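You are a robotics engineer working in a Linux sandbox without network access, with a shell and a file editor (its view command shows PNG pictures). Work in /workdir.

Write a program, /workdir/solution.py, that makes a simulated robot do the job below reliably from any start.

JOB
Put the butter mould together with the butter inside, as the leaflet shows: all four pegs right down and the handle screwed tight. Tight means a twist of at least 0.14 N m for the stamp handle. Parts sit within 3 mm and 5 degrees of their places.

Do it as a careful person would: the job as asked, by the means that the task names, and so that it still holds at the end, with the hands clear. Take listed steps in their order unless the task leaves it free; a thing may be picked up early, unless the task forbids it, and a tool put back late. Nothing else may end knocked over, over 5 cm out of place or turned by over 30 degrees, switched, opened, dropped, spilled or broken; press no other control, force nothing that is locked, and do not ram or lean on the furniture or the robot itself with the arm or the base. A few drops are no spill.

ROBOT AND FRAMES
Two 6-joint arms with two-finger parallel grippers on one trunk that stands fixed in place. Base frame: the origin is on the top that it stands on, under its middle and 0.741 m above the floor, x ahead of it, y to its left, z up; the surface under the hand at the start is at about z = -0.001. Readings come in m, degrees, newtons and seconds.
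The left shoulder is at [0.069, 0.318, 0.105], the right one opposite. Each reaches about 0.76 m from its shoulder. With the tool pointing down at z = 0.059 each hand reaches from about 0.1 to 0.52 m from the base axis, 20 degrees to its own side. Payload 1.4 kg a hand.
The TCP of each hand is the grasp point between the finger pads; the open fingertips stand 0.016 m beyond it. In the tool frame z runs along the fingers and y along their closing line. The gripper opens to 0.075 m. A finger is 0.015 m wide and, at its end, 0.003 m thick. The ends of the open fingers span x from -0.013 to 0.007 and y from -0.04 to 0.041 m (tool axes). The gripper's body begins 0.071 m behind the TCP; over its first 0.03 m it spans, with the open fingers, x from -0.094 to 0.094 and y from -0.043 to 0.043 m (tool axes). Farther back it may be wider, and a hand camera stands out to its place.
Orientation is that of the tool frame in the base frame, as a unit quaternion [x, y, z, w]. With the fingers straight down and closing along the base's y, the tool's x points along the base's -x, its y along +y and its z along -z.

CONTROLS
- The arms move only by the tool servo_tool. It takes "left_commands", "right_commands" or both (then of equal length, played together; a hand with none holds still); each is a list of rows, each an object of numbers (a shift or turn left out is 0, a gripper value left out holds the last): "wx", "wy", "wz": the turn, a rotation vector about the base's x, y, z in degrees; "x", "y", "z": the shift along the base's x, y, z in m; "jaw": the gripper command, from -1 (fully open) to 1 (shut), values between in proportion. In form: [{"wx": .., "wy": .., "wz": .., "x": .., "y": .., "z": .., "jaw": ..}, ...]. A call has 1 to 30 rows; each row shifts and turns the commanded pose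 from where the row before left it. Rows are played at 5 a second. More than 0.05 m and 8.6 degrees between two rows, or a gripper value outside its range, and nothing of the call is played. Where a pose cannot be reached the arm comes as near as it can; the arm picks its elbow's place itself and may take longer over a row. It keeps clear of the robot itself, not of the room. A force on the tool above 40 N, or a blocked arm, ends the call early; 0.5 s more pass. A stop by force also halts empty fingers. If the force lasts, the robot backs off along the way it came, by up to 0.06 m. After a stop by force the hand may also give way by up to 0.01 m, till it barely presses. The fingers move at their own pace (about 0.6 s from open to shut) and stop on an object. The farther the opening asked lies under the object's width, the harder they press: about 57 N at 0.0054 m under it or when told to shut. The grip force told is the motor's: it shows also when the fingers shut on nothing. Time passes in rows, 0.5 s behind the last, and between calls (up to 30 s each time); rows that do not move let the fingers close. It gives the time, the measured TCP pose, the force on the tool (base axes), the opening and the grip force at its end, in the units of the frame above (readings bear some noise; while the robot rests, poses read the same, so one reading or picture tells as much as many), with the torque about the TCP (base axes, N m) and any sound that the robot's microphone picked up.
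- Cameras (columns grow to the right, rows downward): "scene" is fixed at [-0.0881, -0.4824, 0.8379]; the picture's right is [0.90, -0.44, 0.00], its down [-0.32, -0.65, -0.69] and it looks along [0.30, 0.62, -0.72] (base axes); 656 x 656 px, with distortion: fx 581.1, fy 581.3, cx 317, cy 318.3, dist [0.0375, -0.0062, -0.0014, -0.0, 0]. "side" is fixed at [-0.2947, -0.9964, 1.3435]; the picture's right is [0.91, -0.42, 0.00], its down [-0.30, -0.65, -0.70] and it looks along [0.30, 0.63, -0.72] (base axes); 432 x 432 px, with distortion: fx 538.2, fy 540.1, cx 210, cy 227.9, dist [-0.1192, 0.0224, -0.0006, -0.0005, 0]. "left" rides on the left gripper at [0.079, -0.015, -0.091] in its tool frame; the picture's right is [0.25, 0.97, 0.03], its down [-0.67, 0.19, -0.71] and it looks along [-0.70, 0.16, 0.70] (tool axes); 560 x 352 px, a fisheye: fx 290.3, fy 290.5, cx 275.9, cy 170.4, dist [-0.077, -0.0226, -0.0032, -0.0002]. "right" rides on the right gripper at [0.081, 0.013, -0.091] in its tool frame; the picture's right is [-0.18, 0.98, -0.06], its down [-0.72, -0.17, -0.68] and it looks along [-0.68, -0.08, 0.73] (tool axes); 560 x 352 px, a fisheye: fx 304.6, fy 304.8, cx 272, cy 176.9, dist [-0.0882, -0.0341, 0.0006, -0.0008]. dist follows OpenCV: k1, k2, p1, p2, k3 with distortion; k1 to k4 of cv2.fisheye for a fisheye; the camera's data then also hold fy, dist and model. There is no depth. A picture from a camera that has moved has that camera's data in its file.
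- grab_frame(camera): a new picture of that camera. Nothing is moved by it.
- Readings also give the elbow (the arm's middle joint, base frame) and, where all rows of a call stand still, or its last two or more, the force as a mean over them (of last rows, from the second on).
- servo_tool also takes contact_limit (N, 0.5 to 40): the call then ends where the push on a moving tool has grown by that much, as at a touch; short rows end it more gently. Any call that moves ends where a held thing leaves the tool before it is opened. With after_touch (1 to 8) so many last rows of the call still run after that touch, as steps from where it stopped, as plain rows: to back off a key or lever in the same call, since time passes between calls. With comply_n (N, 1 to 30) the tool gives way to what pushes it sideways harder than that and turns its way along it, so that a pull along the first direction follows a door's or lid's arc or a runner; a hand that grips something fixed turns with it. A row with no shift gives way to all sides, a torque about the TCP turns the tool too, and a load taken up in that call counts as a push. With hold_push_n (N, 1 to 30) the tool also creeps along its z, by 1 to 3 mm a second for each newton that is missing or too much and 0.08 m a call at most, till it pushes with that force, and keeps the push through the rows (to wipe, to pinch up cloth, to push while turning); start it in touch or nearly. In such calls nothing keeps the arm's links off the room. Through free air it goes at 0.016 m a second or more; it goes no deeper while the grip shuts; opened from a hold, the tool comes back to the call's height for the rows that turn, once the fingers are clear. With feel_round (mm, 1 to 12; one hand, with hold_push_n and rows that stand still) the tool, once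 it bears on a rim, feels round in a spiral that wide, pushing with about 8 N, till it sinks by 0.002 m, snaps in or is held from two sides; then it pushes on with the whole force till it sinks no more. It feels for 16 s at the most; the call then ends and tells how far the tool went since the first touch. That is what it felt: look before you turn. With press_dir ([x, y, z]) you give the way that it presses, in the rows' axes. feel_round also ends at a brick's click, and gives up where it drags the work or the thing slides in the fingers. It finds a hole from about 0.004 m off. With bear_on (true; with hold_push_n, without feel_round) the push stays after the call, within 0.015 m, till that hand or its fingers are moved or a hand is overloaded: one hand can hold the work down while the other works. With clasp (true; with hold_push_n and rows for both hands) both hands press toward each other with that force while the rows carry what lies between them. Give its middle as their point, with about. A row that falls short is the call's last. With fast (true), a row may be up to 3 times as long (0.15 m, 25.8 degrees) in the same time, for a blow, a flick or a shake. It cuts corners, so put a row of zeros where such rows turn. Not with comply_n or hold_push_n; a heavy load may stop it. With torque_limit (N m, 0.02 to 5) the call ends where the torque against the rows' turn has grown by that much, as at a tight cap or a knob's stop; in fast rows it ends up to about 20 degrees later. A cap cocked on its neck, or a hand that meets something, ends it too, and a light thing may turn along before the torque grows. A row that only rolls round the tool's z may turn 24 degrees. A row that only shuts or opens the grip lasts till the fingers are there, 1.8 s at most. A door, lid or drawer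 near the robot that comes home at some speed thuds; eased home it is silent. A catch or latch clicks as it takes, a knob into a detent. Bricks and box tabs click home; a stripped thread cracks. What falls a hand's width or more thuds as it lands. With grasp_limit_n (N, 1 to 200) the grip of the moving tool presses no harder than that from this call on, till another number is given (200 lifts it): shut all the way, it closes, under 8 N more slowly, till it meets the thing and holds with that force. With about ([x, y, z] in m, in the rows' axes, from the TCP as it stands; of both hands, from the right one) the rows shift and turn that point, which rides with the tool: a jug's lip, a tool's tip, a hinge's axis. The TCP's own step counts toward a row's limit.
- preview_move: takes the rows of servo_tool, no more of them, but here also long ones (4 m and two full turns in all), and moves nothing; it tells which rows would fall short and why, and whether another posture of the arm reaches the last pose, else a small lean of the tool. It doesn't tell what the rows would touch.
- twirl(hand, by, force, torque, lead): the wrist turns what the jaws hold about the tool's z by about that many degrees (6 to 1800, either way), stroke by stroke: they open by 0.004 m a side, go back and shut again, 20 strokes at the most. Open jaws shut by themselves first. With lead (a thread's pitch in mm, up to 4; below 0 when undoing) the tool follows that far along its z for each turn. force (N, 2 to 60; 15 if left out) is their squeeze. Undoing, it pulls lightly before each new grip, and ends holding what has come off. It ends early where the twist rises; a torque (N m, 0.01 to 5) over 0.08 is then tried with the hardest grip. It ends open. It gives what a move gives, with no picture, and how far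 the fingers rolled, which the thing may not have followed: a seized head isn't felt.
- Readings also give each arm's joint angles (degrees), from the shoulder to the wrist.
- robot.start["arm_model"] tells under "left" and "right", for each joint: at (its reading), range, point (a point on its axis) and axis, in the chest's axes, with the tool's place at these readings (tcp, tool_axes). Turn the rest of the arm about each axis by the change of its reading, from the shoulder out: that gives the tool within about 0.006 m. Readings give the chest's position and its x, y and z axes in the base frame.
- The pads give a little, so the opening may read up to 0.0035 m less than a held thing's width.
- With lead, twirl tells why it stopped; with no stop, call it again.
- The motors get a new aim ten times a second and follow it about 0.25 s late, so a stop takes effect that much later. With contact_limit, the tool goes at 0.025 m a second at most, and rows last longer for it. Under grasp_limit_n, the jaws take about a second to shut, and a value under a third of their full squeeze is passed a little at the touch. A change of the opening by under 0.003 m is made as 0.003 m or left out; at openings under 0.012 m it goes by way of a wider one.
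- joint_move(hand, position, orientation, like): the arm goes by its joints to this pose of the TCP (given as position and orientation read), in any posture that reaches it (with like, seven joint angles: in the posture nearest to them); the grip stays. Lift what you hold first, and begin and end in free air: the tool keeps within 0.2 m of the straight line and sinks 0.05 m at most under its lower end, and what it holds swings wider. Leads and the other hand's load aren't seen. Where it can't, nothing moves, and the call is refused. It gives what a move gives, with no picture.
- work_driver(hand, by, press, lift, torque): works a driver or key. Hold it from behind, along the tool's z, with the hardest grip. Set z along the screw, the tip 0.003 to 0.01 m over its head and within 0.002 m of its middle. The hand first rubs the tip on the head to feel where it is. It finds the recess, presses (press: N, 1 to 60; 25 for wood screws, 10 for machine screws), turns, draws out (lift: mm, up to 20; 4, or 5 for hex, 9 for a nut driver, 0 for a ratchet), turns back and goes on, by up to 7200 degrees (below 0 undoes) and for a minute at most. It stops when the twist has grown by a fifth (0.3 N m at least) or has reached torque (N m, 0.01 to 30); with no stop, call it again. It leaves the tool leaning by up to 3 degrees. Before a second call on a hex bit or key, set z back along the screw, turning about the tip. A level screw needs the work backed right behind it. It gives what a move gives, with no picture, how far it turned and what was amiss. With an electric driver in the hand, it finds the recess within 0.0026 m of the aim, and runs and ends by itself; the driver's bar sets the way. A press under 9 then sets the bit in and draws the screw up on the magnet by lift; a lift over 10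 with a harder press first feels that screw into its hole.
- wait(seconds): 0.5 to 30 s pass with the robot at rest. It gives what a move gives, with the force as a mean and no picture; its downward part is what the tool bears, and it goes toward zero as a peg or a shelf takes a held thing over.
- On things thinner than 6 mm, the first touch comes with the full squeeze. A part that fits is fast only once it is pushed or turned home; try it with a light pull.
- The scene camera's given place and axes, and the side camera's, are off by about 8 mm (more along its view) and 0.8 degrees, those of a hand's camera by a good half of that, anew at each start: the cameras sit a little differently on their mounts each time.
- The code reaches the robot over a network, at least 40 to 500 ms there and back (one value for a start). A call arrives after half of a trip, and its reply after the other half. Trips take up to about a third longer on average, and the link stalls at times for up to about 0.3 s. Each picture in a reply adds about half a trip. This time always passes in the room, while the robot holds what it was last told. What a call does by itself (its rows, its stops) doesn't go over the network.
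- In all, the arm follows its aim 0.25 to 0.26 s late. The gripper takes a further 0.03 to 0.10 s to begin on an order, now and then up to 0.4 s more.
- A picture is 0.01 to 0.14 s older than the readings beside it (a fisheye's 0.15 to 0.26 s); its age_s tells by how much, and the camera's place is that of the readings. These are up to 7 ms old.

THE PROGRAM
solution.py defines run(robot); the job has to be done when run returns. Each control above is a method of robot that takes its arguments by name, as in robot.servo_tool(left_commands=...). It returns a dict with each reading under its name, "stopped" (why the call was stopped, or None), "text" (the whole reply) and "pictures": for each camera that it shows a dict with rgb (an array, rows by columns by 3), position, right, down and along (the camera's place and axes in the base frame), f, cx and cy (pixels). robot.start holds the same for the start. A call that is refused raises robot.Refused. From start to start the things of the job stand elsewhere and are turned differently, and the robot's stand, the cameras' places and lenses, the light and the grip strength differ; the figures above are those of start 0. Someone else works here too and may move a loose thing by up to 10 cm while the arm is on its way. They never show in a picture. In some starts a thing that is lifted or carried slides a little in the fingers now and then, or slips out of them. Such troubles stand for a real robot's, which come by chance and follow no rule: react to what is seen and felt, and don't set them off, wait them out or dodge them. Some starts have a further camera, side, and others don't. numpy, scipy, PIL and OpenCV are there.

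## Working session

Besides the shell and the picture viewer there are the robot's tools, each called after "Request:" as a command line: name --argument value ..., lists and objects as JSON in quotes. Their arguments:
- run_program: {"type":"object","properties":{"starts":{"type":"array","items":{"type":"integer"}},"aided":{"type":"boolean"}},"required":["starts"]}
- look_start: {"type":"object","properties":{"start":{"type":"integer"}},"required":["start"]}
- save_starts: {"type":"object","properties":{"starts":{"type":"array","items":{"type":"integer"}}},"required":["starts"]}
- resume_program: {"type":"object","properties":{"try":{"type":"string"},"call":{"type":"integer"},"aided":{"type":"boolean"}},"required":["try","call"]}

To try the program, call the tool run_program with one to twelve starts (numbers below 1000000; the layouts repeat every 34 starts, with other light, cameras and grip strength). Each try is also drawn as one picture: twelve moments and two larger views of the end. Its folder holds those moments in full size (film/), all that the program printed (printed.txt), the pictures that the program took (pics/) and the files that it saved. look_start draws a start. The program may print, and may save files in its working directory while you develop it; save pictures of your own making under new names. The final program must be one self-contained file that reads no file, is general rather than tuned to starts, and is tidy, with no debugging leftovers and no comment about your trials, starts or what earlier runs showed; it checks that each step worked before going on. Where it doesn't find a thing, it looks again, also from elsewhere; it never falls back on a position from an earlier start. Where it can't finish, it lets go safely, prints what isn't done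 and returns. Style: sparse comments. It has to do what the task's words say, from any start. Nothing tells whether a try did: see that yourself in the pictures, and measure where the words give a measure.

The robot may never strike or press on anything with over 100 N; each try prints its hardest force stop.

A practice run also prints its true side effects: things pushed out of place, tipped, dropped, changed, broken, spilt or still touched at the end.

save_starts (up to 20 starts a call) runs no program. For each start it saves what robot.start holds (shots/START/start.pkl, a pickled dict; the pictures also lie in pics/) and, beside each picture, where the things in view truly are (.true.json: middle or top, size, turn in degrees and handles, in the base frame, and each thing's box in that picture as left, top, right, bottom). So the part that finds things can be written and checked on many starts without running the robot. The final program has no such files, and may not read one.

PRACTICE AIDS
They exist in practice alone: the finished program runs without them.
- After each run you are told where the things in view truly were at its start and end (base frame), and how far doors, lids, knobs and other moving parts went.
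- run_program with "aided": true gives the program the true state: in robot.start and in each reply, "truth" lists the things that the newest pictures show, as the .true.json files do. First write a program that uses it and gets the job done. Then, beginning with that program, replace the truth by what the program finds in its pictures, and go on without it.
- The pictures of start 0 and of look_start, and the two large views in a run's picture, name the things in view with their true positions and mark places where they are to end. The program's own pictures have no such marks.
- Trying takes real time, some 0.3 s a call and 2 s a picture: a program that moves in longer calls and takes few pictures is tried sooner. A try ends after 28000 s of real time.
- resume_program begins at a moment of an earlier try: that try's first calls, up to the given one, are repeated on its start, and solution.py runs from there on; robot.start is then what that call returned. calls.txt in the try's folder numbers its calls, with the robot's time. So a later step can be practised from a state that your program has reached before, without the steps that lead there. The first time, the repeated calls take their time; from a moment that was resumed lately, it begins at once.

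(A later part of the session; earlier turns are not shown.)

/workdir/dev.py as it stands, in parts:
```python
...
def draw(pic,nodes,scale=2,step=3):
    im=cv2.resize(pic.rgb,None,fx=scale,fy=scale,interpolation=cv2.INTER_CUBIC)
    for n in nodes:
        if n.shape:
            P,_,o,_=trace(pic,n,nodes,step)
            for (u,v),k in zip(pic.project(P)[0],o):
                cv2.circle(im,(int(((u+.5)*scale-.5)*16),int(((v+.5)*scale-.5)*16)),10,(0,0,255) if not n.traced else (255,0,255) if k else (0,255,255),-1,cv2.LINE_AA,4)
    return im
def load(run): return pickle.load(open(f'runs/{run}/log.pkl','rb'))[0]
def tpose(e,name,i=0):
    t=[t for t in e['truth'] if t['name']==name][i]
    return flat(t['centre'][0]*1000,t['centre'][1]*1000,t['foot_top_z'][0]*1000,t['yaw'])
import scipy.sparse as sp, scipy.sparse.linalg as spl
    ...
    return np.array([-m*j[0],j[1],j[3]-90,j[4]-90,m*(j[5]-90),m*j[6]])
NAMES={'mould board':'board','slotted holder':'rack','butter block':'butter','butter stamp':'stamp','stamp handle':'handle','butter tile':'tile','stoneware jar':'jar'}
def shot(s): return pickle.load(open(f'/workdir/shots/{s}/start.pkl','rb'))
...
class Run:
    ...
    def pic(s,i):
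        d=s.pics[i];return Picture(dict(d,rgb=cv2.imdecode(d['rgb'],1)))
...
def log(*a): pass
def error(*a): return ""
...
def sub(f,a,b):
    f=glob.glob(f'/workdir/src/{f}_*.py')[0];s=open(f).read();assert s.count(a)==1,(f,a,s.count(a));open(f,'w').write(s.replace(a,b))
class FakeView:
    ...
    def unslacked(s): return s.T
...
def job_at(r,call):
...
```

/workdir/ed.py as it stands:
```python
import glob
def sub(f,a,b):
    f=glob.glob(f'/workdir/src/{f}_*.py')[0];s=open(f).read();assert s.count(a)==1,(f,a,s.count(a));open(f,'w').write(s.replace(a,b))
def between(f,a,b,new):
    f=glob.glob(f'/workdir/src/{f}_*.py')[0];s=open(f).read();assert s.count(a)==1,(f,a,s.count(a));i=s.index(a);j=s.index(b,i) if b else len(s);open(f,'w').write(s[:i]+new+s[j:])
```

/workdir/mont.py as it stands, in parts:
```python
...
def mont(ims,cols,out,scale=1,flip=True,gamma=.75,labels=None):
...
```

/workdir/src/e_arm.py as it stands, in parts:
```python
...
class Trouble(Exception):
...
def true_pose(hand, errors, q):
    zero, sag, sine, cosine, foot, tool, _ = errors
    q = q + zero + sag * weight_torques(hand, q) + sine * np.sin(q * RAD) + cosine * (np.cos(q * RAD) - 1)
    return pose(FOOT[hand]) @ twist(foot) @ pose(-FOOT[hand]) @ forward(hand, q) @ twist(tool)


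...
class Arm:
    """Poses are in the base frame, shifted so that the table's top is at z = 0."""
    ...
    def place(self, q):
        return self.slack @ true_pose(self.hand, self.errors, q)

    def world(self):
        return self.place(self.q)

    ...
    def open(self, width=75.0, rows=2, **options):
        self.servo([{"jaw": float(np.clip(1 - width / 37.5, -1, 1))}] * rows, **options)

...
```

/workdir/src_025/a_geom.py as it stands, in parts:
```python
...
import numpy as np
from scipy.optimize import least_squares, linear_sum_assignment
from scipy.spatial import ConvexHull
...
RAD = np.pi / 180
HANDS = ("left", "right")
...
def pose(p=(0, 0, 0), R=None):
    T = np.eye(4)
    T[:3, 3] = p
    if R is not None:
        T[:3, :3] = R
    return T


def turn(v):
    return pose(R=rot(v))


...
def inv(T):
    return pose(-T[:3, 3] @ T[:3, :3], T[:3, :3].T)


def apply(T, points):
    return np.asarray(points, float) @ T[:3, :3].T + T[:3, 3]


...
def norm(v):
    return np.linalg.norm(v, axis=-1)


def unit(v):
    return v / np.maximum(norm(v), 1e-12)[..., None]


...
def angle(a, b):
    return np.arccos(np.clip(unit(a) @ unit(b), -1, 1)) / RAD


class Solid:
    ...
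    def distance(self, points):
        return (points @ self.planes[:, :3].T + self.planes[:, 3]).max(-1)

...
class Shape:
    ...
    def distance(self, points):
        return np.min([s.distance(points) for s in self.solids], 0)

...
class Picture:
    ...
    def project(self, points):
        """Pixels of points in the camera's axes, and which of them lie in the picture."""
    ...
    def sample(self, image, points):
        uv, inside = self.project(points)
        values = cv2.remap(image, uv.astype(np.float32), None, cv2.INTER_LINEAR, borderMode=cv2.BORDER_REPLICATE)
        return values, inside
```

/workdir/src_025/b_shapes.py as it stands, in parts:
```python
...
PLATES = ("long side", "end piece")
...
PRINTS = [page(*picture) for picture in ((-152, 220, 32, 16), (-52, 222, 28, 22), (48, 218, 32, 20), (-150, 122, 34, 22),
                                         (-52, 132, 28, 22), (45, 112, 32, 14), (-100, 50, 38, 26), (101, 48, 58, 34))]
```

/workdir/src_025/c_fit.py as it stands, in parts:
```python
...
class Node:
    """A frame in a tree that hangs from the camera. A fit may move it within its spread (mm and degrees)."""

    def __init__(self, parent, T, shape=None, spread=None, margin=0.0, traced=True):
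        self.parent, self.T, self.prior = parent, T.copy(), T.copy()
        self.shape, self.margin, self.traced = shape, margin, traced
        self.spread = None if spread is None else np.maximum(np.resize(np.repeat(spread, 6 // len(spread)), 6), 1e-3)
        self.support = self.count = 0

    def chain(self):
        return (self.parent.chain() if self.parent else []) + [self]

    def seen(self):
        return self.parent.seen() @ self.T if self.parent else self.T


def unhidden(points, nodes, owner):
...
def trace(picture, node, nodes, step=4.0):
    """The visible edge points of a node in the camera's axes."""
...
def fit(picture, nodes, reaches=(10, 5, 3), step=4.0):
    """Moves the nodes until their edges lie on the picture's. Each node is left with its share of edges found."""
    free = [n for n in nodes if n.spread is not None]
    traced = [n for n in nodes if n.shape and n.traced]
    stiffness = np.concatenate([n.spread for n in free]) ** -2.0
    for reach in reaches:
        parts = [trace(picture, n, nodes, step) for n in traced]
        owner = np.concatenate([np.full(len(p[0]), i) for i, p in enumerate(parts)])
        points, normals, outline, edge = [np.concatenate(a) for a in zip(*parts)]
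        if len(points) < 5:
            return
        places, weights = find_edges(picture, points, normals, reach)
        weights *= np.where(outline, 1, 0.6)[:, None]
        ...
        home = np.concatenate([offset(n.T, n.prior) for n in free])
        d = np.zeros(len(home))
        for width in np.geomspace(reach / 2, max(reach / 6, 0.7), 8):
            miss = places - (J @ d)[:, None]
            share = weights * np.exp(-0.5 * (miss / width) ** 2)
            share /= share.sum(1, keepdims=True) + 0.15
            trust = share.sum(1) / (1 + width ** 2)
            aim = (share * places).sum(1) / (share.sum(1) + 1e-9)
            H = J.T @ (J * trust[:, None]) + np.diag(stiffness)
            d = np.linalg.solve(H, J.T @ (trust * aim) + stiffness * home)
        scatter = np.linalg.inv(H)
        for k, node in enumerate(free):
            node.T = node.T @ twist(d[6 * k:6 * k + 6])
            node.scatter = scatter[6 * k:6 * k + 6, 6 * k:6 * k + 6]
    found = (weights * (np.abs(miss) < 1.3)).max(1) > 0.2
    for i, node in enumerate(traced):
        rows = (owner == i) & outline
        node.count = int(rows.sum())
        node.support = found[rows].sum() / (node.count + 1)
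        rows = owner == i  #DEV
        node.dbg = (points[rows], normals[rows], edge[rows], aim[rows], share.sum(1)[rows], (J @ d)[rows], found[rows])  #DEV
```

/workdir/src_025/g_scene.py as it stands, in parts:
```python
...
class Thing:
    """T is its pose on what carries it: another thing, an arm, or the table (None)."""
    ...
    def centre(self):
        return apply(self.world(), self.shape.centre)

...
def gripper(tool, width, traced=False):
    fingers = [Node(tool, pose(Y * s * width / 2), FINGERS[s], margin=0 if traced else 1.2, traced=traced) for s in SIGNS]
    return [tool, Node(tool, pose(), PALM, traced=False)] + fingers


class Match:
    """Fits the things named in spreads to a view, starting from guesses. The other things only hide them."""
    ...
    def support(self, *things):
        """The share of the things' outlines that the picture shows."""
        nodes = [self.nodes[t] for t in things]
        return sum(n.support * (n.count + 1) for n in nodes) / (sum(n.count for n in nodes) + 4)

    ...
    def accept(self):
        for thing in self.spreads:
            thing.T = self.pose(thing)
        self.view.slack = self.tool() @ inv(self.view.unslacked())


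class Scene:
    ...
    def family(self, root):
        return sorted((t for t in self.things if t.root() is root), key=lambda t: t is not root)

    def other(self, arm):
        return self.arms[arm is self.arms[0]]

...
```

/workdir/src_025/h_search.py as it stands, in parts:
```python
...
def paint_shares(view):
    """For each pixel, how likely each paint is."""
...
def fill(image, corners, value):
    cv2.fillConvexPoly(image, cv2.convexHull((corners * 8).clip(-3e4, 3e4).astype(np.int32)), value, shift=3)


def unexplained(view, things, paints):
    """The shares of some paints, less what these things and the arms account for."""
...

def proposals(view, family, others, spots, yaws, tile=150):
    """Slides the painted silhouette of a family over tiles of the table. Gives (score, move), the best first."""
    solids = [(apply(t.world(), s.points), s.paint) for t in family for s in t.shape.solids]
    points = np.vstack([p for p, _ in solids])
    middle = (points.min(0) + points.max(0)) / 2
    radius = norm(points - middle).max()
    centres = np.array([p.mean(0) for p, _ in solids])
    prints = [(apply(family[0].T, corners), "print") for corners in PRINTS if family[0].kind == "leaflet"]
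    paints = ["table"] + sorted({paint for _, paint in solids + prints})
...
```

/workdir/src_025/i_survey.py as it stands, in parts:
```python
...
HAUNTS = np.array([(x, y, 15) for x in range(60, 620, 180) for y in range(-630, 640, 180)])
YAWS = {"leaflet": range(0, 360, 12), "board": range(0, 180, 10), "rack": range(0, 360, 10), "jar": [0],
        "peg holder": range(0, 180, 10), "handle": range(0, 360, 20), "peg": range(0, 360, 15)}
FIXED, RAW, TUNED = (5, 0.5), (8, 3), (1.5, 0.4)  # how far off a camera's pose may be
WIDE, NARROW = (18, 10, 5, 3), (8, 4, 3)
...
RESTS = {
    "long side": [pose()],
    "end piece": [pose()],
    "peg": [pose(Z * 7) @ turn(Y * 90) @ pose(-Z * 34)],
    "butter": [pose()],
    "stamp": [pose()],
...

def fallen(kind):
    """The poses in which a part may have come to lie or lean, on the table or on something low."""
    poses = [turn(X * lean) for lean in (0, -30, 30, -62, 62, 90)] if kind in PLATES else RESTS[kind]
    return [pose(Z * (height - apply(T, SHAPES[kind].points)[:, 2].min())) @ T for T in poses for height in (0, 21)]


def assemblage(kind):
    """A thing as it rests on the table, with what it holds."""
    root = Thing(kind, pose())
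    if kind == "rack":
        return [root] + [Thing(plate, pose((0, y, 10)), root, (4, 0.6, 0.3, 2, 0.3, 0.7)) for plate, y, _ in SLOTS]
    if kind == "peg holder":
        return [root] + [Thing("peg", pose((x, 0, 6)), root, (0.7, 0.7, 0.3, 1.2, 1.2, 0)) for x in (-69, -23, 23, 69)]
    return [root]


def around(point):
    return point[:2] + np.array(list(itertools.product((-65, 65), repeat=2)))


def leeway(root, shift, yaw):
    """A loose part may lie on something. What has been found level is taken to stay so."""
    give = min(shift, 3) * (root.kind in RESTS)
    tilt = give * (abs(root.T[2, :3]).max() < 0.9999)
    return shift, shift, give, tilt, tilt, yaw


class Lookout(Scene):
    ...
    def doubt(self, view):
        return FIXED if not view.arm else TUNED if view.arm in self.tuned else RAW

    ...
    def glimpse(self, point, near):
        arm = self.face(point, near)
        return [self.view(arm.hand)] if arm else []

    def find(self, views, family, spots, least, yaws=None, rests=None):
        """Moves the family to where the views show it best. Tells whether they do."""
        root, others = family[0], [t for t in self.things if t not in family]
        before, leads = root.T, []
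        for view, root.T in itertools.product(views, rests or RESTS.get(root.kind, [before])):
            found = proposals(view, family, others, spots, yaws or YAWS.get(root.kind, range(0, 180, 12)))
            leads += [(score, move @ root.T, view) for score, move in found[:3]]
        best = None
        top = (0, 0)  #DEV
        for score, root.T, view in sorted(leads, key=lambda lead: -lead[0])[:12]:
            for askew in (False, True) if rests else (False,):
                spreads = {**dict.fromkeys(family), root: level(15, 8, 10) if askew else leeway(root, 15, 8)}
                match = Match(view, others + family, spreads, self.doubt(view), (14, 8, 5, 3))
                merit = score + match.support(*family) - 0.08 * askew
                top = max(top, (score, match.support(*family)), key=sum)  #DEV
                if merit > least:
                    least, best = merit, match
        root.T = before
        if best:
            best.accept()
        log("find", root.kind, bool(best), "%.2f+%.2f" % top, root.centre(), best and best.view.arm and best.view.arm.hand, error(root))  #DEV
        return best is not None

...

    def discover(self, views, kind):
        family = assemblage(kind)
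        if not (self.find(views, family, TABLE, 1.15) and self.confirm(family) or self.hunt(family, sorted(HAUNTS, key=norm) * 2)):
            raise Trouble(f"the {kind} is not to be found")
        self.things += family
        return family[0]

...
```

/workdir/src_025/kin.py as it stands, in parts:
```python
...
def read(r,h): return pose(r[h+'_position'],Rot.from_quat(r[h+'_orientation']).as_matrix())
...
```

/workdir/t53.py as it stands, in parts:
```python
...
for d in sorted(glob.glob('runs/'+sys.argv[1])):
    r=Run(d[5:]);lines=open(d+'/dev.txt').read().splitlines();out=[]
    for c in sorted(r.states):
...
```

View /workdir/pics/m.png

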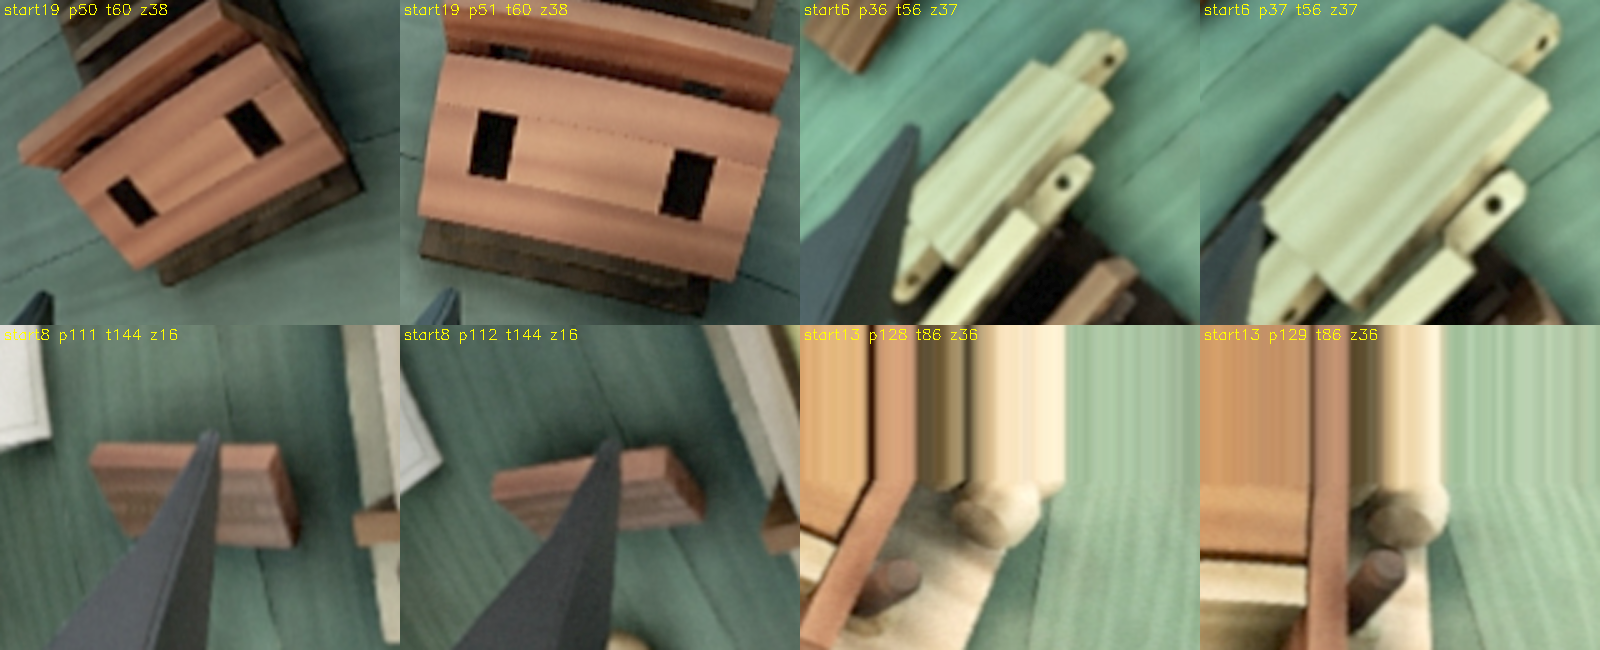

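```bash
cd /workdir && cat > drops.py <<'E'
"collects recorded drops into drops.pkl"
from dev import *
import re
TRUE={v:k for k,v in NAMES.items()}
out=[]
for d in sorted(sum([glob.glob('runs/'+g) for g in sys.argv[1:]],[])):
    r=Run(d[5:]);L=open(d+'/dev.txt').read().splitlines()
    z0=[u for p in r.pics for u in p['truth'] if u['name']=='mould board'][0]['foot_top_z'][0]*1000
    for i,l in enumerate(L):
        m=re.search(r'^\[(\d+) \d+s p(\d+).*DROP (.*) \[(.*)\]',l)
        if not m: continue
        call,p0,kind,last=int(m[1]),int(m[2]),m[3],np.array(m[4].split(),float)
        p1=next((int(re.search(r' p(\d+)',k)[1]) for k in L[i+1:] if 'PLAN' in k or 'TROUBLE' in k),len(r.pics)-1)
        job=job_at(r,call);arm=next((a for a in job.arms if a.held),None)
        if not arm: continue
        part=arm.held;part.parent=None
        others=[t.centre() for t in job.things if t.kind==kind and t is not part]
        c0=max(c for c in r.states if c<=call and not any(t[2] in HANDS for t in r.states[c]['things']))
        origin=job_at(r,c0).things[job.things.index(part)].world()
        views=[];true=None
        for p in range(p0+1,min(p1+1,p0+14)):
            M=[x for x in r.matches if x['pic']==p];P=r.pics[p]
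            us=[u for u in P['truth'] if u['name']==TRUE.get(kind,kind) and all(norm(np.array(u['centre'])*1000-Z*z0-o)>9 for o in others)]
            if not us or P['camera'] not in HANDS: continue
            a=job.arms[HANDS.index(P['camera'])];read,way,w,q=P['arms'][HANDS.index(P['camera'])]
            tool=true_pose(a.hand,a.errors,q);c=np.array(us[0]['centre'])*1000-Z*z0
            if not r.pic(p).project(apply(inv(tool@a.mount),c))[1] or norm(tool[:3,3]-c)>420: continue
            true=(c,us[0]['tilt'],us[0]['yaw'])
            views.append(dict(pic={k:v for k,v in P.items() if k!='truth'},tool=tool,mount=a.mount,width=w,p=p,true=true))
        if views: out.append(dict(name=f'{d[5:]}@{call}',kind=kind,last=last,origin=origin,true=true,views=views[:4],things=[(t.kind,t.T,job.things.index(t.parent) if t.parent else -1) for t in job.things],index=job.things.index(part)))
        print(d[5:],call,kind,len(views),true and (true[0].round(),true[1]),'fell %.0f aside'%norm((true[0]-last)[:2]) if true else '','from z %.0f'%last[2])
pickle.dump(out,open('drops.pkl','wb'))
E
python3 drops.py '024*' '025*' | sed 's/array//; s/  */ /g'
```

```text
024_start1 136 long side 2 (([548., 176., 7.]), 90) fell 207 aside from z 78
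024_start1 324 peg 2 (([314., 174., 27.]), 90) fell 198 aside from z 91
024_start1 390 peg 6 (([191., 133., 7.]), 90) fell 115 aside from z 91
024_start12 143 long side 2 (([553., 421., 42.]), 0) fell 3 aside from z 73
024_start12 194 end piece 2 (([476., 299., 6.]), 90) fell 227 aside from z 77
024_start12 371 peg 9 (([106., 140., 40.]), 0) fell 1 aside from z 90
024_start19 166 end piece 2 (([219., 582., 38.]), 60) fell 23 aside from z 71
024_start28 141 long side 2 (([381., 480., 21.]), 117) fell 37 aside from z 72
024_start28 210 end piece 2 (([324., 74., 23.]), 119) fell 376 aside from z 75
024_start28 333 end piece 2 (([308., 387., 21.]), 70) fell 84 aside from z 74
024_start31 229 end piece 2 (([236., 46., 18.]), 113) fell 108 aside from z 70
024_start31 306 peg 7 (([ 367., -399., 7.]), 90) fell 169 aside from z 90
024_start31 530 peg 11 (([210., -82., 51.]), 148) fell 379 aside from z 90
024_start4 154 long side 2 (([449., 387., 7.]), 90) fell 154 aside from z 75
024_start4 330 peg 9 (([151., -71., 40.]), 0) fell 98 aside from z 83
024_start5 227 long side 2 (([465., 76., 21.]), 115) fell 37 aside from z 70
024_start5 411 peg 2 (([ 115., -475., 7.]), 90) fell 52 aside from z 89
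024_start9 135 long side 2 (([295., 284., 54.]), 0) fell 36 aside from z 72
024_start9 182 end piece 2 (([218., 412., 27.]), 91) fell 55 aside from z 72
024_start9 262 end piece 2 (([235., 153., 52.]), 0) fell 190 aside from z 74
024_start9 390 peg 13 (([ 280., -171., 7.]), 90) fell 120 aside from z 82
025_start10 107 long side 2 (([244., 69., 22.]), 69) fell 158 aside from z 75
025_start10 422 butter 2 (([ 539., -145., 29.]), 7) fell 22 aside from z 62
025_start10 513 stamp 2 (([419., -92., 16.]), 0) fell 30 aside from z 35
025_start10 559 handle 2 (([ 181., -192., 25.]), 166) fell 374 aside from z 34
025_start11 112 long side 5 (([297., 37., 23.]), 123) fell 434 aside from z 69
025_start11 466 butter 2 (([ 308., -182., 22.]), 0) fell 67 aside from z 49
025_start11 526 stamp 3 (([319., 126., 96.]), 11) fell 327 aside from z 49
025_start11 563 handle 6 (([271., 283., 15.]), 86) fell 93 aside from z 39
025_start13 106 long side 2 (([476., 423., 33.]), 1) fell 114 aside from z 81
025_start13 445 butter 3 (([401., 167., 31.]), 9) fell 276 aside from z 62
025_start13 499 stamp 2 (([406., 97., 16.]), 0) fell 7 aside from z 38
025_start13 539 handle 7 (([393., 270., 36.]), 86) fell 121 aside from z 38
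025_start15 103 long side 2 (([512., 269., 22.]), 102) fell 176 aside from z 79
025_start15 496 butter 2 (([416., -64., 22.]), 0) fell 5 aside from z 44
025_start15 576 stamp 2 (([278., -88., 24.]), 0) fell 10 aside from z 58
025_start15 624 handle 2 (([550., 75., 15.]), 86) fell 54 aside from z 40
025_start2 110 long side 8 (([280., 274., 30.]), 66) fell 191 aside from z 72
025_start3 105 long side 2 (([295., 310., 32.]), 0) fell 147 aside from z 73
025_start3 415 butter 2 (([424., 48., 31.]), 90) fell 65 aside from z 53
025_start6 110 long side 2 (([388., 370., 37.]), 56) fell 64 aside from z 68
025_start8 108 long side 2 (([334., 461., 42.]), 0) fell 1 aside from z 71
025_start8 386 butter 2 (([274., -80., 22.]), 0) fell 235 aside from z 50
025_start8 435 stamp 12 (([475., 202., 16.]), 144) fell 132 aside from z 44
```

```bash
cd /workdir && python3 - <<'E'
from ed import *
sub('a','from scipy.optimize','from scipy.linalg import block_diag\nfrom scipy.optimize')
sub('c','''    """A frame in a tree that hangs from the camera. A fit may move it within its spread (mm and degrees)."""
''','''    """A frame in a tree that hangs from the camera. A fit may move it within its spread, or by a covariance."""
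''')
sub('c','''        self.spread = None if spread is None else np.maximum(np.resize(np.repeat(spread, 6 // len(spread)), 6), 1e-3)
        self.support = self.count = 0
''','''        self.scatter = np.diag(np.repeat(spread, 6 // len(spread)) ** 2 + 1e-6) if np.ndim(spread) == 1 else spread
        self.support, self.count, self.hits = 0, 0, np.zeros((0, 3))
''')
sub('c','n.spread is not None]','n.scatter is not None]')
sub('c','np.concatenate([n.spread for n in free]) ** -2.0','block_diag(*[np.linalg.inv(n.scatter) for n in free])')
sub('c','+ np.diag(stiffness)','+ stiffness')
sub('c','stiffness * home','stiffness @ home')
sub('c','''        node.count = int(rows.sum())
        node.support = found[rows].sum() / (node.count + 1)
''','''        node.count, node.hits = int(rows.sum()), points[rows & found]
        node.support = len(node.hits) / (node.count + 1)
''')
between('h','def proposals',None,'''def grain(image, faint):
    """Edges as doubled directions, so that it does not matter which side is the brighter."""
    down, across = np.gradient(image, axis=(0, 1))
    doubled = ((across + 1j * down) ** 2).sum(-1)
    return np.dstack([doubled.real, doubled.imag]) / (abs(doubled)[..., None] + faint ** 2)


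def proposals(view, family, others, spots, turns, strange=None, tile=150):
    """Slides the painted silhouette of a family over tiles of the table. Gives (score, move), the best first.

    The turns, about the family's middle, may also raise it. Given a mask of strange edges, the outline counts too."""
    solids = [(apply(t.world(), s.points), s.paint) for t in family for s in t.shape.solids]
    points = np.vstack([p for p, _ in solids])
    middle = (points.min(0) + points.max(0)) / 2
    radius = norm(points - middle).max()
    centres = np.array([p.mean(0) for p, _ in solids])
    prints = [(apply(family[0].T, corners), "print") for corners in PRINTS if family[0].kind == "leaflet"]
    paints = ["table"] + sorted({paint for _, paint in solids + prints})
    shares, eye = unexplained(view, others, paints), view.eye()
    pitch = max(radius / 24, 2.5) if strange is None else 1 + radius / 45
    found = []
    for spot in np.c_[spots, np.full(len(spots), middle[2])]:
        above = eye[:3, 3] - spot
        if above[2] < max(0.3 * norm(above), points[:, 2].max() - middle[2] + 25):
            continue
        half = int(min(radius * norm(above) / above[2], 1.6 * radius) / pitch) + 4
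        span = np.arange(-half - int(tile / 2 / pitch) - 1, half + int(tile / 2 / pitch) + 2) * pitch
        plane = apply(inv(eye), np.dstack([*np.meshgrid(span, span), np.zeros((len(span),) * 2)]) + spot)
        patch, inside = view.picture.sample(shares, plane)
        patch *= inside[..., None]
        if strange is not None and inside[half:-half, half:-half].any():
            edges = grain(np.log(view.picture.sample(view.picture.smooth, plane)[0] + 30), 0.06)
            edges *= (view.picture.sample(strange, plane)[0] * inside)[..., None]
            patch = np.dstack([patch, cv2.GaussianBlur(edges, (0, 0), 0.8)]).astype(np.float32)
        elif (patch[half:-half, half:-half, 1:].sum(-1) > 0.5).sum() < 12:
            continue
        for T in turns:
            turned = pose(above * T[2, 3] / above[2], T[:3, :3]) @ pose(-middle)
            label = np.zeros((2 * half + 1,) * 2, np.uint8)
            order = np.argsort(2 * centres[:, 2] - norm(apply(turned, centres) - above))
            for p, paint in [solids[i] for i in order] + prints:
                p = apply(turned, p)
                shadow = above[:2] + (p - above)[:, :2] * above[2] / (above[2] - p[:, 2:])
                fill(label, shadow / pitch + half, paints.index(paint))
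            body = label > 0
            rim = (cv2.dilate(label, np.ones((7, 7), np.uint8)) > 0) & ~body
            body, rim = body / (body.sum() + 1), rim / (rim.sum() + 1)
            template = np.dstack([0.2 * rim - body] + [body * (0.3 + 0.7 * (label == k)) - rim for k in range(1, len(paints))])
            if prints:
                paper, printed = [(label == k) / ((label == k).sum() + 1) for k in (1, 2)]
                template = np.dstack([template[..., 0], 0.5 * paper - 0.3 * printed - 0.1 * rim, 0.8 * (printed - paper)])
            elif patch.shape[2] > len(paints):
                outline = grain(np.sign(body)[..., None], 0.1)
                template = np.dstack([0.5 * template, outline / (norm(outline).sum() + 1)])
            _, score, _, (u, v) = cv2.minMaxLoc(cv2.matchTemplate(patch, template.astype(np.float32), cv2.TM_CCORR))
            found.append((score, pose(spot + (span[u + half], span[v + half], 0)) @ turned))
    return sorted(found, key=lambda item: -item[0])
''')
E
cat > t55.py <<'E'
from dev import *
import time
DR=pickle.load(open('drops.pkl','rb'))
class V(FakeView):
    def __init__(s,v):
        s.picture=Picture(dict(v['pic'],rgb=cv2.imdecode(v['pic']['rgb'],1)));s.arm=Arm.__new__(Arm);s.arm.mount=v['mount'];s.slack=pose();s.T=v['tool'];s.width=v['width'];s.paints=None;s.postures=[]
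        s.arm.world=lambda:s.slack@s.T;s.true=v['true']
def setup(d):
    sc=Lookout.__new__(Lookout);sc.things=[Thing(k,T) for k,T,_ in d['things']];sc.walls=np.zeros((0,3))
    for t,(_,_,p) in zip(sc.things,d['things']): t.parent=sc.things[p] if p>=0 else None
    sc.board=next(t for t in sc.things if t.kind=='board');views=[V(v) for v in d['views']];sc.tuned=[v.arm for v in views]
    return sc,sc.things[d['index']],views
def wrong(part,T,true):
    c=apply(T,part.shape.centre);t=angle(T[:3,2],Z);e=abs(t-true[1])
    if part.kind in PLATES+('butter',): e=min(e,abs(180-t-true[1]))
    return norm(c-true[0]),e
def overlay(view,sc,part,T,label=''):
    n=Node(None,inv(view.eye())@T,part.shape);im=draw(view.picture,[n],3,4);uv=view.picture.project(apply(inv(view.eye()),view.true[0]))[0]*3
    im=cv2.getRectSubPix(im,(400,330),tuple(uv.tolist()));cv2.putText(im,label,(3,14),0,.5,(255,255,0));return im
E
python3 - <<'E'
from ed import *
between('i','def fallen(kind)','def assemblage','''def tumbles(part, height):
    """The ways in which a part may have come to lie or lean on something so high, as turns about its middle."""
    if part.kind in ("peg", "handle"):
        angles = [(0, pitch, yaw) for pitch in range(0, 181, 22)
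                  for yaw in np.linspace(0, 360, int(1 + 26 * np.sin(pitch * RAD)), endpoint=False)]
    else:
        angles = itertools.product(range(0, 360 if part.kind == "stamp" else 180, 30), (0, -20, 20, -50, 50, 90), range(0, 180, 12))
    turns = Rotation.from_euler("xyz", list(angles), degrees=True).as_matrix()
    return [pose(Z * (height - ((part.shape.points - part.shape.centre) @ R[2]).min() - part.shape.centre[2]), R) for R in turns]


''')
between('i','    def find(self','    def discover','''    def find(self, views, family, spots, least, yaws=None):
        """Moves the family to where the views show it best. Tells whether they do."""
        root, others = family[0], [t for t in self.things if t not in family]
        before, leads = root.T, []
        turns = [turn(Z * yaw) for yaw in yaws or YAWS.get(root.kind, range(0, 180, 12))]
        for view, root.T in itertools.product(views, RESTS.get(root.kind, [before])):
            leads += [(score, move @ root.T, view) for score, move in proposals(view, family, others, spots, turns)[:3]]
        best = None
        top = (0, 0)  #DEV
        for score, root.T, view in sorted(leads, key=lambda lead: -lead[0])[:12]:
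            spreads = {**dict.fromkeys(family), root: leeway(root, 15, 8)}
            match = Match(view, others + family, spreads, self.doubt(view), (14, 8, 5, 3))
            top = max(top, (score, match.support(*family)), key=sum)  #DEV
            if score + match.support(*family) > least:
                least, best = score + match.support(*family), match
        root.T = before
        if best:
            best.accept()
        log("find", root.kind, bool(best), "%.2f+%.2f" % top, root.centre(), best and best.view.arm and best.view.arm.hand, error(root))  #DEV
        return best is not None

    def confirm(self, family, yaws=None):
        """Tells whether a closer view shows the family at the same place."""
        root = family[0]
        for _ in range(2):
            before = root.centre()
            views = self.glimpse(before, 190 + root.shape.radius)
            if self.find(views, family, [before[:2]], 1.2, yaws) and norm(root.centre() - before) < 35:
                return True
        return False

    def hunt(self, family, points, yaws=None):
        """Looks at one point after the other until the family is found."""
        return any(self.find(self.glimpse(point, 250 + family[0].shape.radius), family, around(point), 1.2, yaws)
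                   and self.confirm(family, yaws) for point in points)

    def align(self, view, others):
        """Corrects a view by the things that it shows, and marks where it has none of their edges."""
        spreads = {t: t.spread if t.parent else leeway(t, 1.5, 0.6) for t in others if t.kind not in ("leaflet", "jar")}
        match = Match(view, others, spreads, TUNED, NARROW)
        view.slack = match.tool() @ inv(view.unslacked())
        view.strange = np.ones(view.picture.rgb.shape[:2], np.float32)
        nodes = [match.nodes[t] for t in others] + gripper(match.nodes[view.arm], view.width, True)[1:]
        for node in nodes:
            u, v = view.picture.project(trace(view.picture, node, nodes, 1.0)[0])[0].round().astype(int).T
            view.strange[v, u] = 0
        view.strange = cv2.erode(view.strange, np.ones((3, 3)))

    def leads(self, view, part, point):
        """The likeliest poses of a fallen part near a point, each moved along the line of sight until it touches something."""
        others, eye, leads, found = [t for t in self.things if t is not part], view.eye()[:3, 3], [], []
        mould = [self.board.centre()[:2]] * bool(norm(self.board.centre() - point) < 200)
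        for spots, height in ((around(point), 8), (np.reshape(mould, (-1, 2)), 84)):
            found += proposals(view, [Thing(part.kind, pose())], others, spots, tumbles(part, height), view.strange)
        for _, T in sorted(found, key=lambda item: -item[0])[:300]:
            centre = apply(T, part.shape.centre)
            if sum(norm(np.cross(unit(centre - eye), apply(L, part.shape.centre) - eye)) < 25 for L in leads) < 10:
                depths = np.arange(-60, 31, 2.0)
                shifts = np.outer(depths, unit(centre - eye))
                gaps = self.distance(apply(T, part.shape.outposts) + shifts[:, None], [part]).min(1)
                leads.append(pose(shifts[(abs(gaps + 1) + abs(depths) / 6).argmin()]) @ T)
            if len(leads) == 24:
                break
        return leads

    def weigh(self, views, part, T):
        """Fits a guess at a part's pose to one view after the other. Gives the pose and how each view bears it out."""
        scatter, matches = (12, 12), []
        for view, reaches in [(views[0], (12, 6, 3))] + [(view, (10, 5, 3)) for view in views[1:]] + [(view, (4, 3)) for view in views]:
            matches.append(Match(view, self.things, {part: scatter}, (0.7, 0.2), reaches, {part: T}))
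            T, pivot = matches[-1].pose(part), matches[-1].nodes[part].parent
            axes = np.kron(np.eye(2), pivot.T[:3, :3])
            scatter = 4 * axes @ pivot.scatter @ axes.T
        return T, matches[-len(views):]

    def seek(self, root):
        """Finds a thing again that was moved or has fallen."""
        last = root.centre() * (1, 1, 0) + Z * 20
        points = [last] * 3 + sorted(HAUNTS, key=lambda point: norm(point - last))
        if not self.hunt(self.family(root), points, range(-40, 41, 8)):
            raise Trouble(f"the {root.kind} is not to be found")

''')
E
cat > t56.py <<'E'
from t55 import *
def feats(sc,part,T,ms):
    F=[]
    for m in ms:
        n=m.nodes[part];v=m.view
        nov=v.picture.sample(v.strange,n.hits[None])[0].sum() if len(n.hits) else 0
        P=[];sh=[]
        for s in part.shape.solids:
            p=apply(n.seen(),(s.points[::max(len(s.points)//16,1)]-s.centre)*.6+s.centre)
            val,ins=v.picture.sample(np.dstack([paint_shares(v)[k] for k in (s.paint,'table')]).astype(np.float32),p[None])
            ok=ins[0]&unhidden(p,[m.nodes[t] for t in sc.things]+gripper(m.nodes[v.arm],v.width),n);sh+=list(val[0][ok])
        F.append((n.count,len(n.hits),nov,*(np.mean(sh,0) if sh else (0,0))))
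    return np.array(F),sc.distance(apply(T,part.shape.outposts),[part]).min()
R={}
for d in DR[int(sys.argv[1])::2]:
    t0=time.time();sc,part,views=setup(d);views=views[:2];rng=np.random.default_rng(0);point=d['true'][0]*(1,1,0)+rng.uniform(-60,60,3)*(1,1,0)
    for v in views: sc.align(v,[t for t in sc.things if t is not part])
    H=[]
    for k,v in enumerate(views):
        for i,T0 in enumerate(sc.leads(v,part,point)):
            T,ms=sc.weigh([v]+[w for w in views if w is not v],part,T0);H.append((k,i,T,*feats(sc,part,T,ms),wrong(part,T,d['true'])))
    R[d['name']]=H;good=[h for h in H if h[5][0]<7 and h[5][1]<8];b=max(H,key=lambda h:(h[3][:,1]+h[3][:,2]).sum()/(h[3][:,0].sum()+20))
    print(d['name'],d['kind'],'%.0fs'%(time.time()-t0),'good',len(good),[h[:2] for h in good[:2]],'best err %.0f %.0f'%b[5],flush=True)
pickle.dump(R,open(f'R{sys.argv[1]}.pkl','wb'))
E
(OMP_NUM_THREADS=1 timeout 570 python3 t56.py 0 > d0.txt 2>&1 &  OMP_NUM_THREADS=1 timeout 570 python3 t56.py 1 > d1.txt 2>&1; wait); cat d0.txt d1.txt | cut -c1-150
```

```text
024_start1@136 long side 20s good 4 [(0, 0), (0, 4)] best err 4 20
024_start1@390 peg 5s good 0 [] best err 125 45
024_start12@194 end piece 20s good 5 [(0, 0), (0, 5)] best err 1 0
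024_start19@166 end piece 17s good 13 [(0, 0), (0, 1)] best err 2 0
024_start28@210 end piece 21s good 8 [(0, 0), (0, 1)] best err 4 1
024_start31@229 end piece 20s good 12 [(0, 0), (0, 1)] best err 1 4
024_start31@530 peg 7s good 1 [(1, 0)] best err 7 1
024_start4@330 peg 6s good 0 [] best err 105 144
024_start5@411 peg 6s good 5 [(0, 1), (0, 6)] best err 5 5
024_start9@182 end piece 17s good 13 [(0, 0), (0, 1)] best err 2 0
024_start9@390 peg 6s good 4 [(0, 3), (0, 5)] best err 4 7
025_start10@422 butter 15s good 11 [(0, 0), (0, 3)] best err 5 0
025_start10@559 handle 7s good 2 [(0, 10), (1, 7)] best err 2 0
025_start11@466 butter 14s good 6 [(0, 0), (0, 1)] best err 4 1
025_start11@563 handle 6s good 6 [(1, 1), (1, 2)] best err 3 2
025_start13@445 butter 15s good 8 [(0, 0), (0, 1)] best err 2 1
025_start13@539 handle 7s good 1 [(0, 0)] best err 3 5
025_start15@496 butter 15s good 4 [(0, 0), (0, 3)] best err 5 0
025_start15@624 handle 6s good 14 [(0, 0), (0, 1)] best err 6 3
025_start3@105 long side 19s good 7 [(0, 3), (0, 4)] best err 2 0
025_start6@110 long side 16s good 6 [(0, 6), (0, 8)] best err 2 1
025_start8@386 butter 15s good 5 [(0, 0), (0, 5)] best err 2 0
024_start1@324 peg 7s good 5 [(0, 10), (0, 11)] best err 17 22
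024_start12@143 long side 16s good 7 [(0, 0), (0, 2)] best err 2 1
024_start12@371 peg 6s good 0 [] best err 14 7
024_start28@141 long side 17s good 5 [(0, 0), (0, 1)] best err 2 0
024_start28@333 end piece 22s good 17 [(0, 0), (0, 1)] best err 1 2
024_start31@306 peg 6s good 4 [(1, 1), (1, 5)] best err 4 2
024_start4@154 long side 16s good 16 [(0, 0), (0, 1)] best err 2 3
024_start5@227 long side 16s good 4 [(0, 0), (1, 4)] best err 5 0
024_start9@135 long side 16s good 5 [(0, 0), (0, 5)] best err 5 1
024_start9@262 end piece 21s good 5 [(0, 0), (0, 1)] best err 3 0
025_start10@107 long side 19s good 10 [(0, 0), (0, 1)] best err 1 3
025_start10@513 stamp 40s good 12 [(0, 0), (0, 1)] best err 2 1
025_start11@112 long side 18s good 2 [(0, 9), (0, 16)] best err 2 1
025_start11@526 stamp 41s good 4 [(0, 0), (0, 4)] best err 18 157
025_start13@106 long side 17s good 5 [(0, 1), (0, 2)] best err 5 0
025_start13@499 stamp 33s good 10 [(0, 0), (0, 1)] best err 2 1
025_start15@103 long side 18s good 11 [(0, 0), (0, 1)] best err 1 1
025_start15@576 stamp 33s good 9 [(0, 0), (0, 1)] best err 6 0
025_start2@110 long side 19s good 5 [(0, 7), (0, 21)] best err 2 0
025_start3@415 butter 15s good 5 [(0, 9), (1, 2)] best err 1 2
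025_start8@108 long side 16s good 4 [(0, 3), (0, 11)] best err 2 0
025_start8@435 stamp 42s good 5 [(0, 1), (0, 10)] best err 3 1
```

```bash
cd /workdir && cat > t57.py <<'E'
from t55 import *
R={**pickle.load(open('R0.pkl','rb')),**pickle.load(open('R1.pkl','rb'))}
def merit(h):
    F=h[3];n=F[:,0].sum()
    return F[:,1].sum()/(n+10),F[:,2].sum()/(n+10),F[:,3]@F[:,0]/(n+1),F[:,4]@F[:,0]/(n+1),(F[:,1]/(F[:,0]+4)).min(),h[4]
def M(h):
    s,nv,p,t,lo,g=merit(h);return .6*s+.4*nv+.2*p-.4*t-max(abs(g)-4,0)/50
ims=[];rows=[]
for d in DR:
    H=R[d['name']];good=[h for h in H if h[5][0]<9 and h[5][1]<9];far=[h for h in H if h[5][0]>40];near=[h for h in H if h[5][0]<=40 and not(h[5][0]<9 and h[5][1]<9)]
    g,n,f=[max(x,key=M) if x else None for x in (good,near,far)]
    m=[M(x) if x else 0 for x in (g,n,f)];rows.append(m)
    if m[0]<.8 or m[0]<m[1]+.02 or m[2]>.6: print(d['name'],d['kind'],np.array(m),np.array(merit(g)) if g else '',np.array(merit(f)) if f and m[2]>.55 else '')
    if m[0]<=max(m[1:]):
        sc,part,views=setup(d);b=max(H,key=M)
        for v in views[:2]:
            sc.align(v,[t for t in sc.things if t is not part]);ims.append(overlay(v,sc,part,b[2],d['name']+' %.2f'%M(b)))
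print(np.percentile(rows,[0,10,50,90,100],axis=0).T)
mont(ims,4,'/workdir/pics/m.png',flip=False)
E
python3 t57.py
```

```text
024_start1@136 long side [0.84 0.86 0.43] [ 0.78  0.77  0.87  0.01  0.54 -9.47] 
024_start1@390 peg [0.   0.   0.38]  
024_start12@194 end piece [0.94 0.65 0.63] [ 0.85  0.85  0.44  0.    0.85 -0.77] [0.69 0.55 0.03 0.03 0.68 3.97]
024_start12@371 peg [0.   0.76 0.56]  [ 0.47  0.36  0.68  0.    0.   -4.06]
024_start19@166 end piece [0.87 0.66 0.83] [ 0.86  0.47  0.94  0.    0.85 -5.02] [ 0.83  0.46  0.76  0.    0.81 -0.22]
024_start28@141 long side [1.06 0.71 0.63] [ 0.94  0.87  0.78  0.    0.94 -0.87] [ 0.5   0.46  0.8   0.03  0.5  -1.75]
024_start28@210 end piece [1.04 0.78 0.73] [0.86 0.82 0.97 0.   0.84 1.43] [ 0.56  0.53  0.94  0.02  0.35 -3.88]
024_start31@229 end piece [1.03 1.02 0.78] [ 0.85  0.82  0.96  0.    0.84 -0.28] [0.7  0.7  0.73 0.16 0.6  3.85]
024_start31@306 peg [0.71 0.59 0.45] [ 0.67  0.61  0.43  0.    0.65 -4.91] 
024_start31@530 peg [0.86 0.84 0.73] [ 0.79  0.76  0.65  0.    0.8  -6.58] [ 0.65  0.44  0.87  0.    0.62 -4.33]
024_start4@330 peg [0.   0.2  0.78]  [ 0.72  0.65  0.46  0.    0.75 -0.69]
025_start11@526 stamp [0.87 0.76 0.67] [0.86 0.59 0.61 0.01 0.85 0.53] [ 0.75  0.21  0.75  0.02  0.76 -3.99]
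025_start15@496 butter [1.13 1.02 0.71] [0.94 0.94 0.97 0.   0.95 2.14] [ 0.67  0.67  0.22  0.    0.68 -1.18]
025_start8@386 butter [1.12 0.99 0.64] [0.94 0.94 0.91 0.01 0.94 0.77] [0.6  0.26 0.88 0.   0.49 0.14]
025_start8@435 stamp [0.95 0.93 0.58] [0.85 0.85 0.5  0.   0.86 1.41] [0.64 0.32 0.62 0.16 0.62 3.71]
[[0.   0.82 1.01 1.07 1.13]
 [0.   0.48 0.76 1.01 1.04]
 [0.25 0.36 0.48 0.72 0.83]]
```

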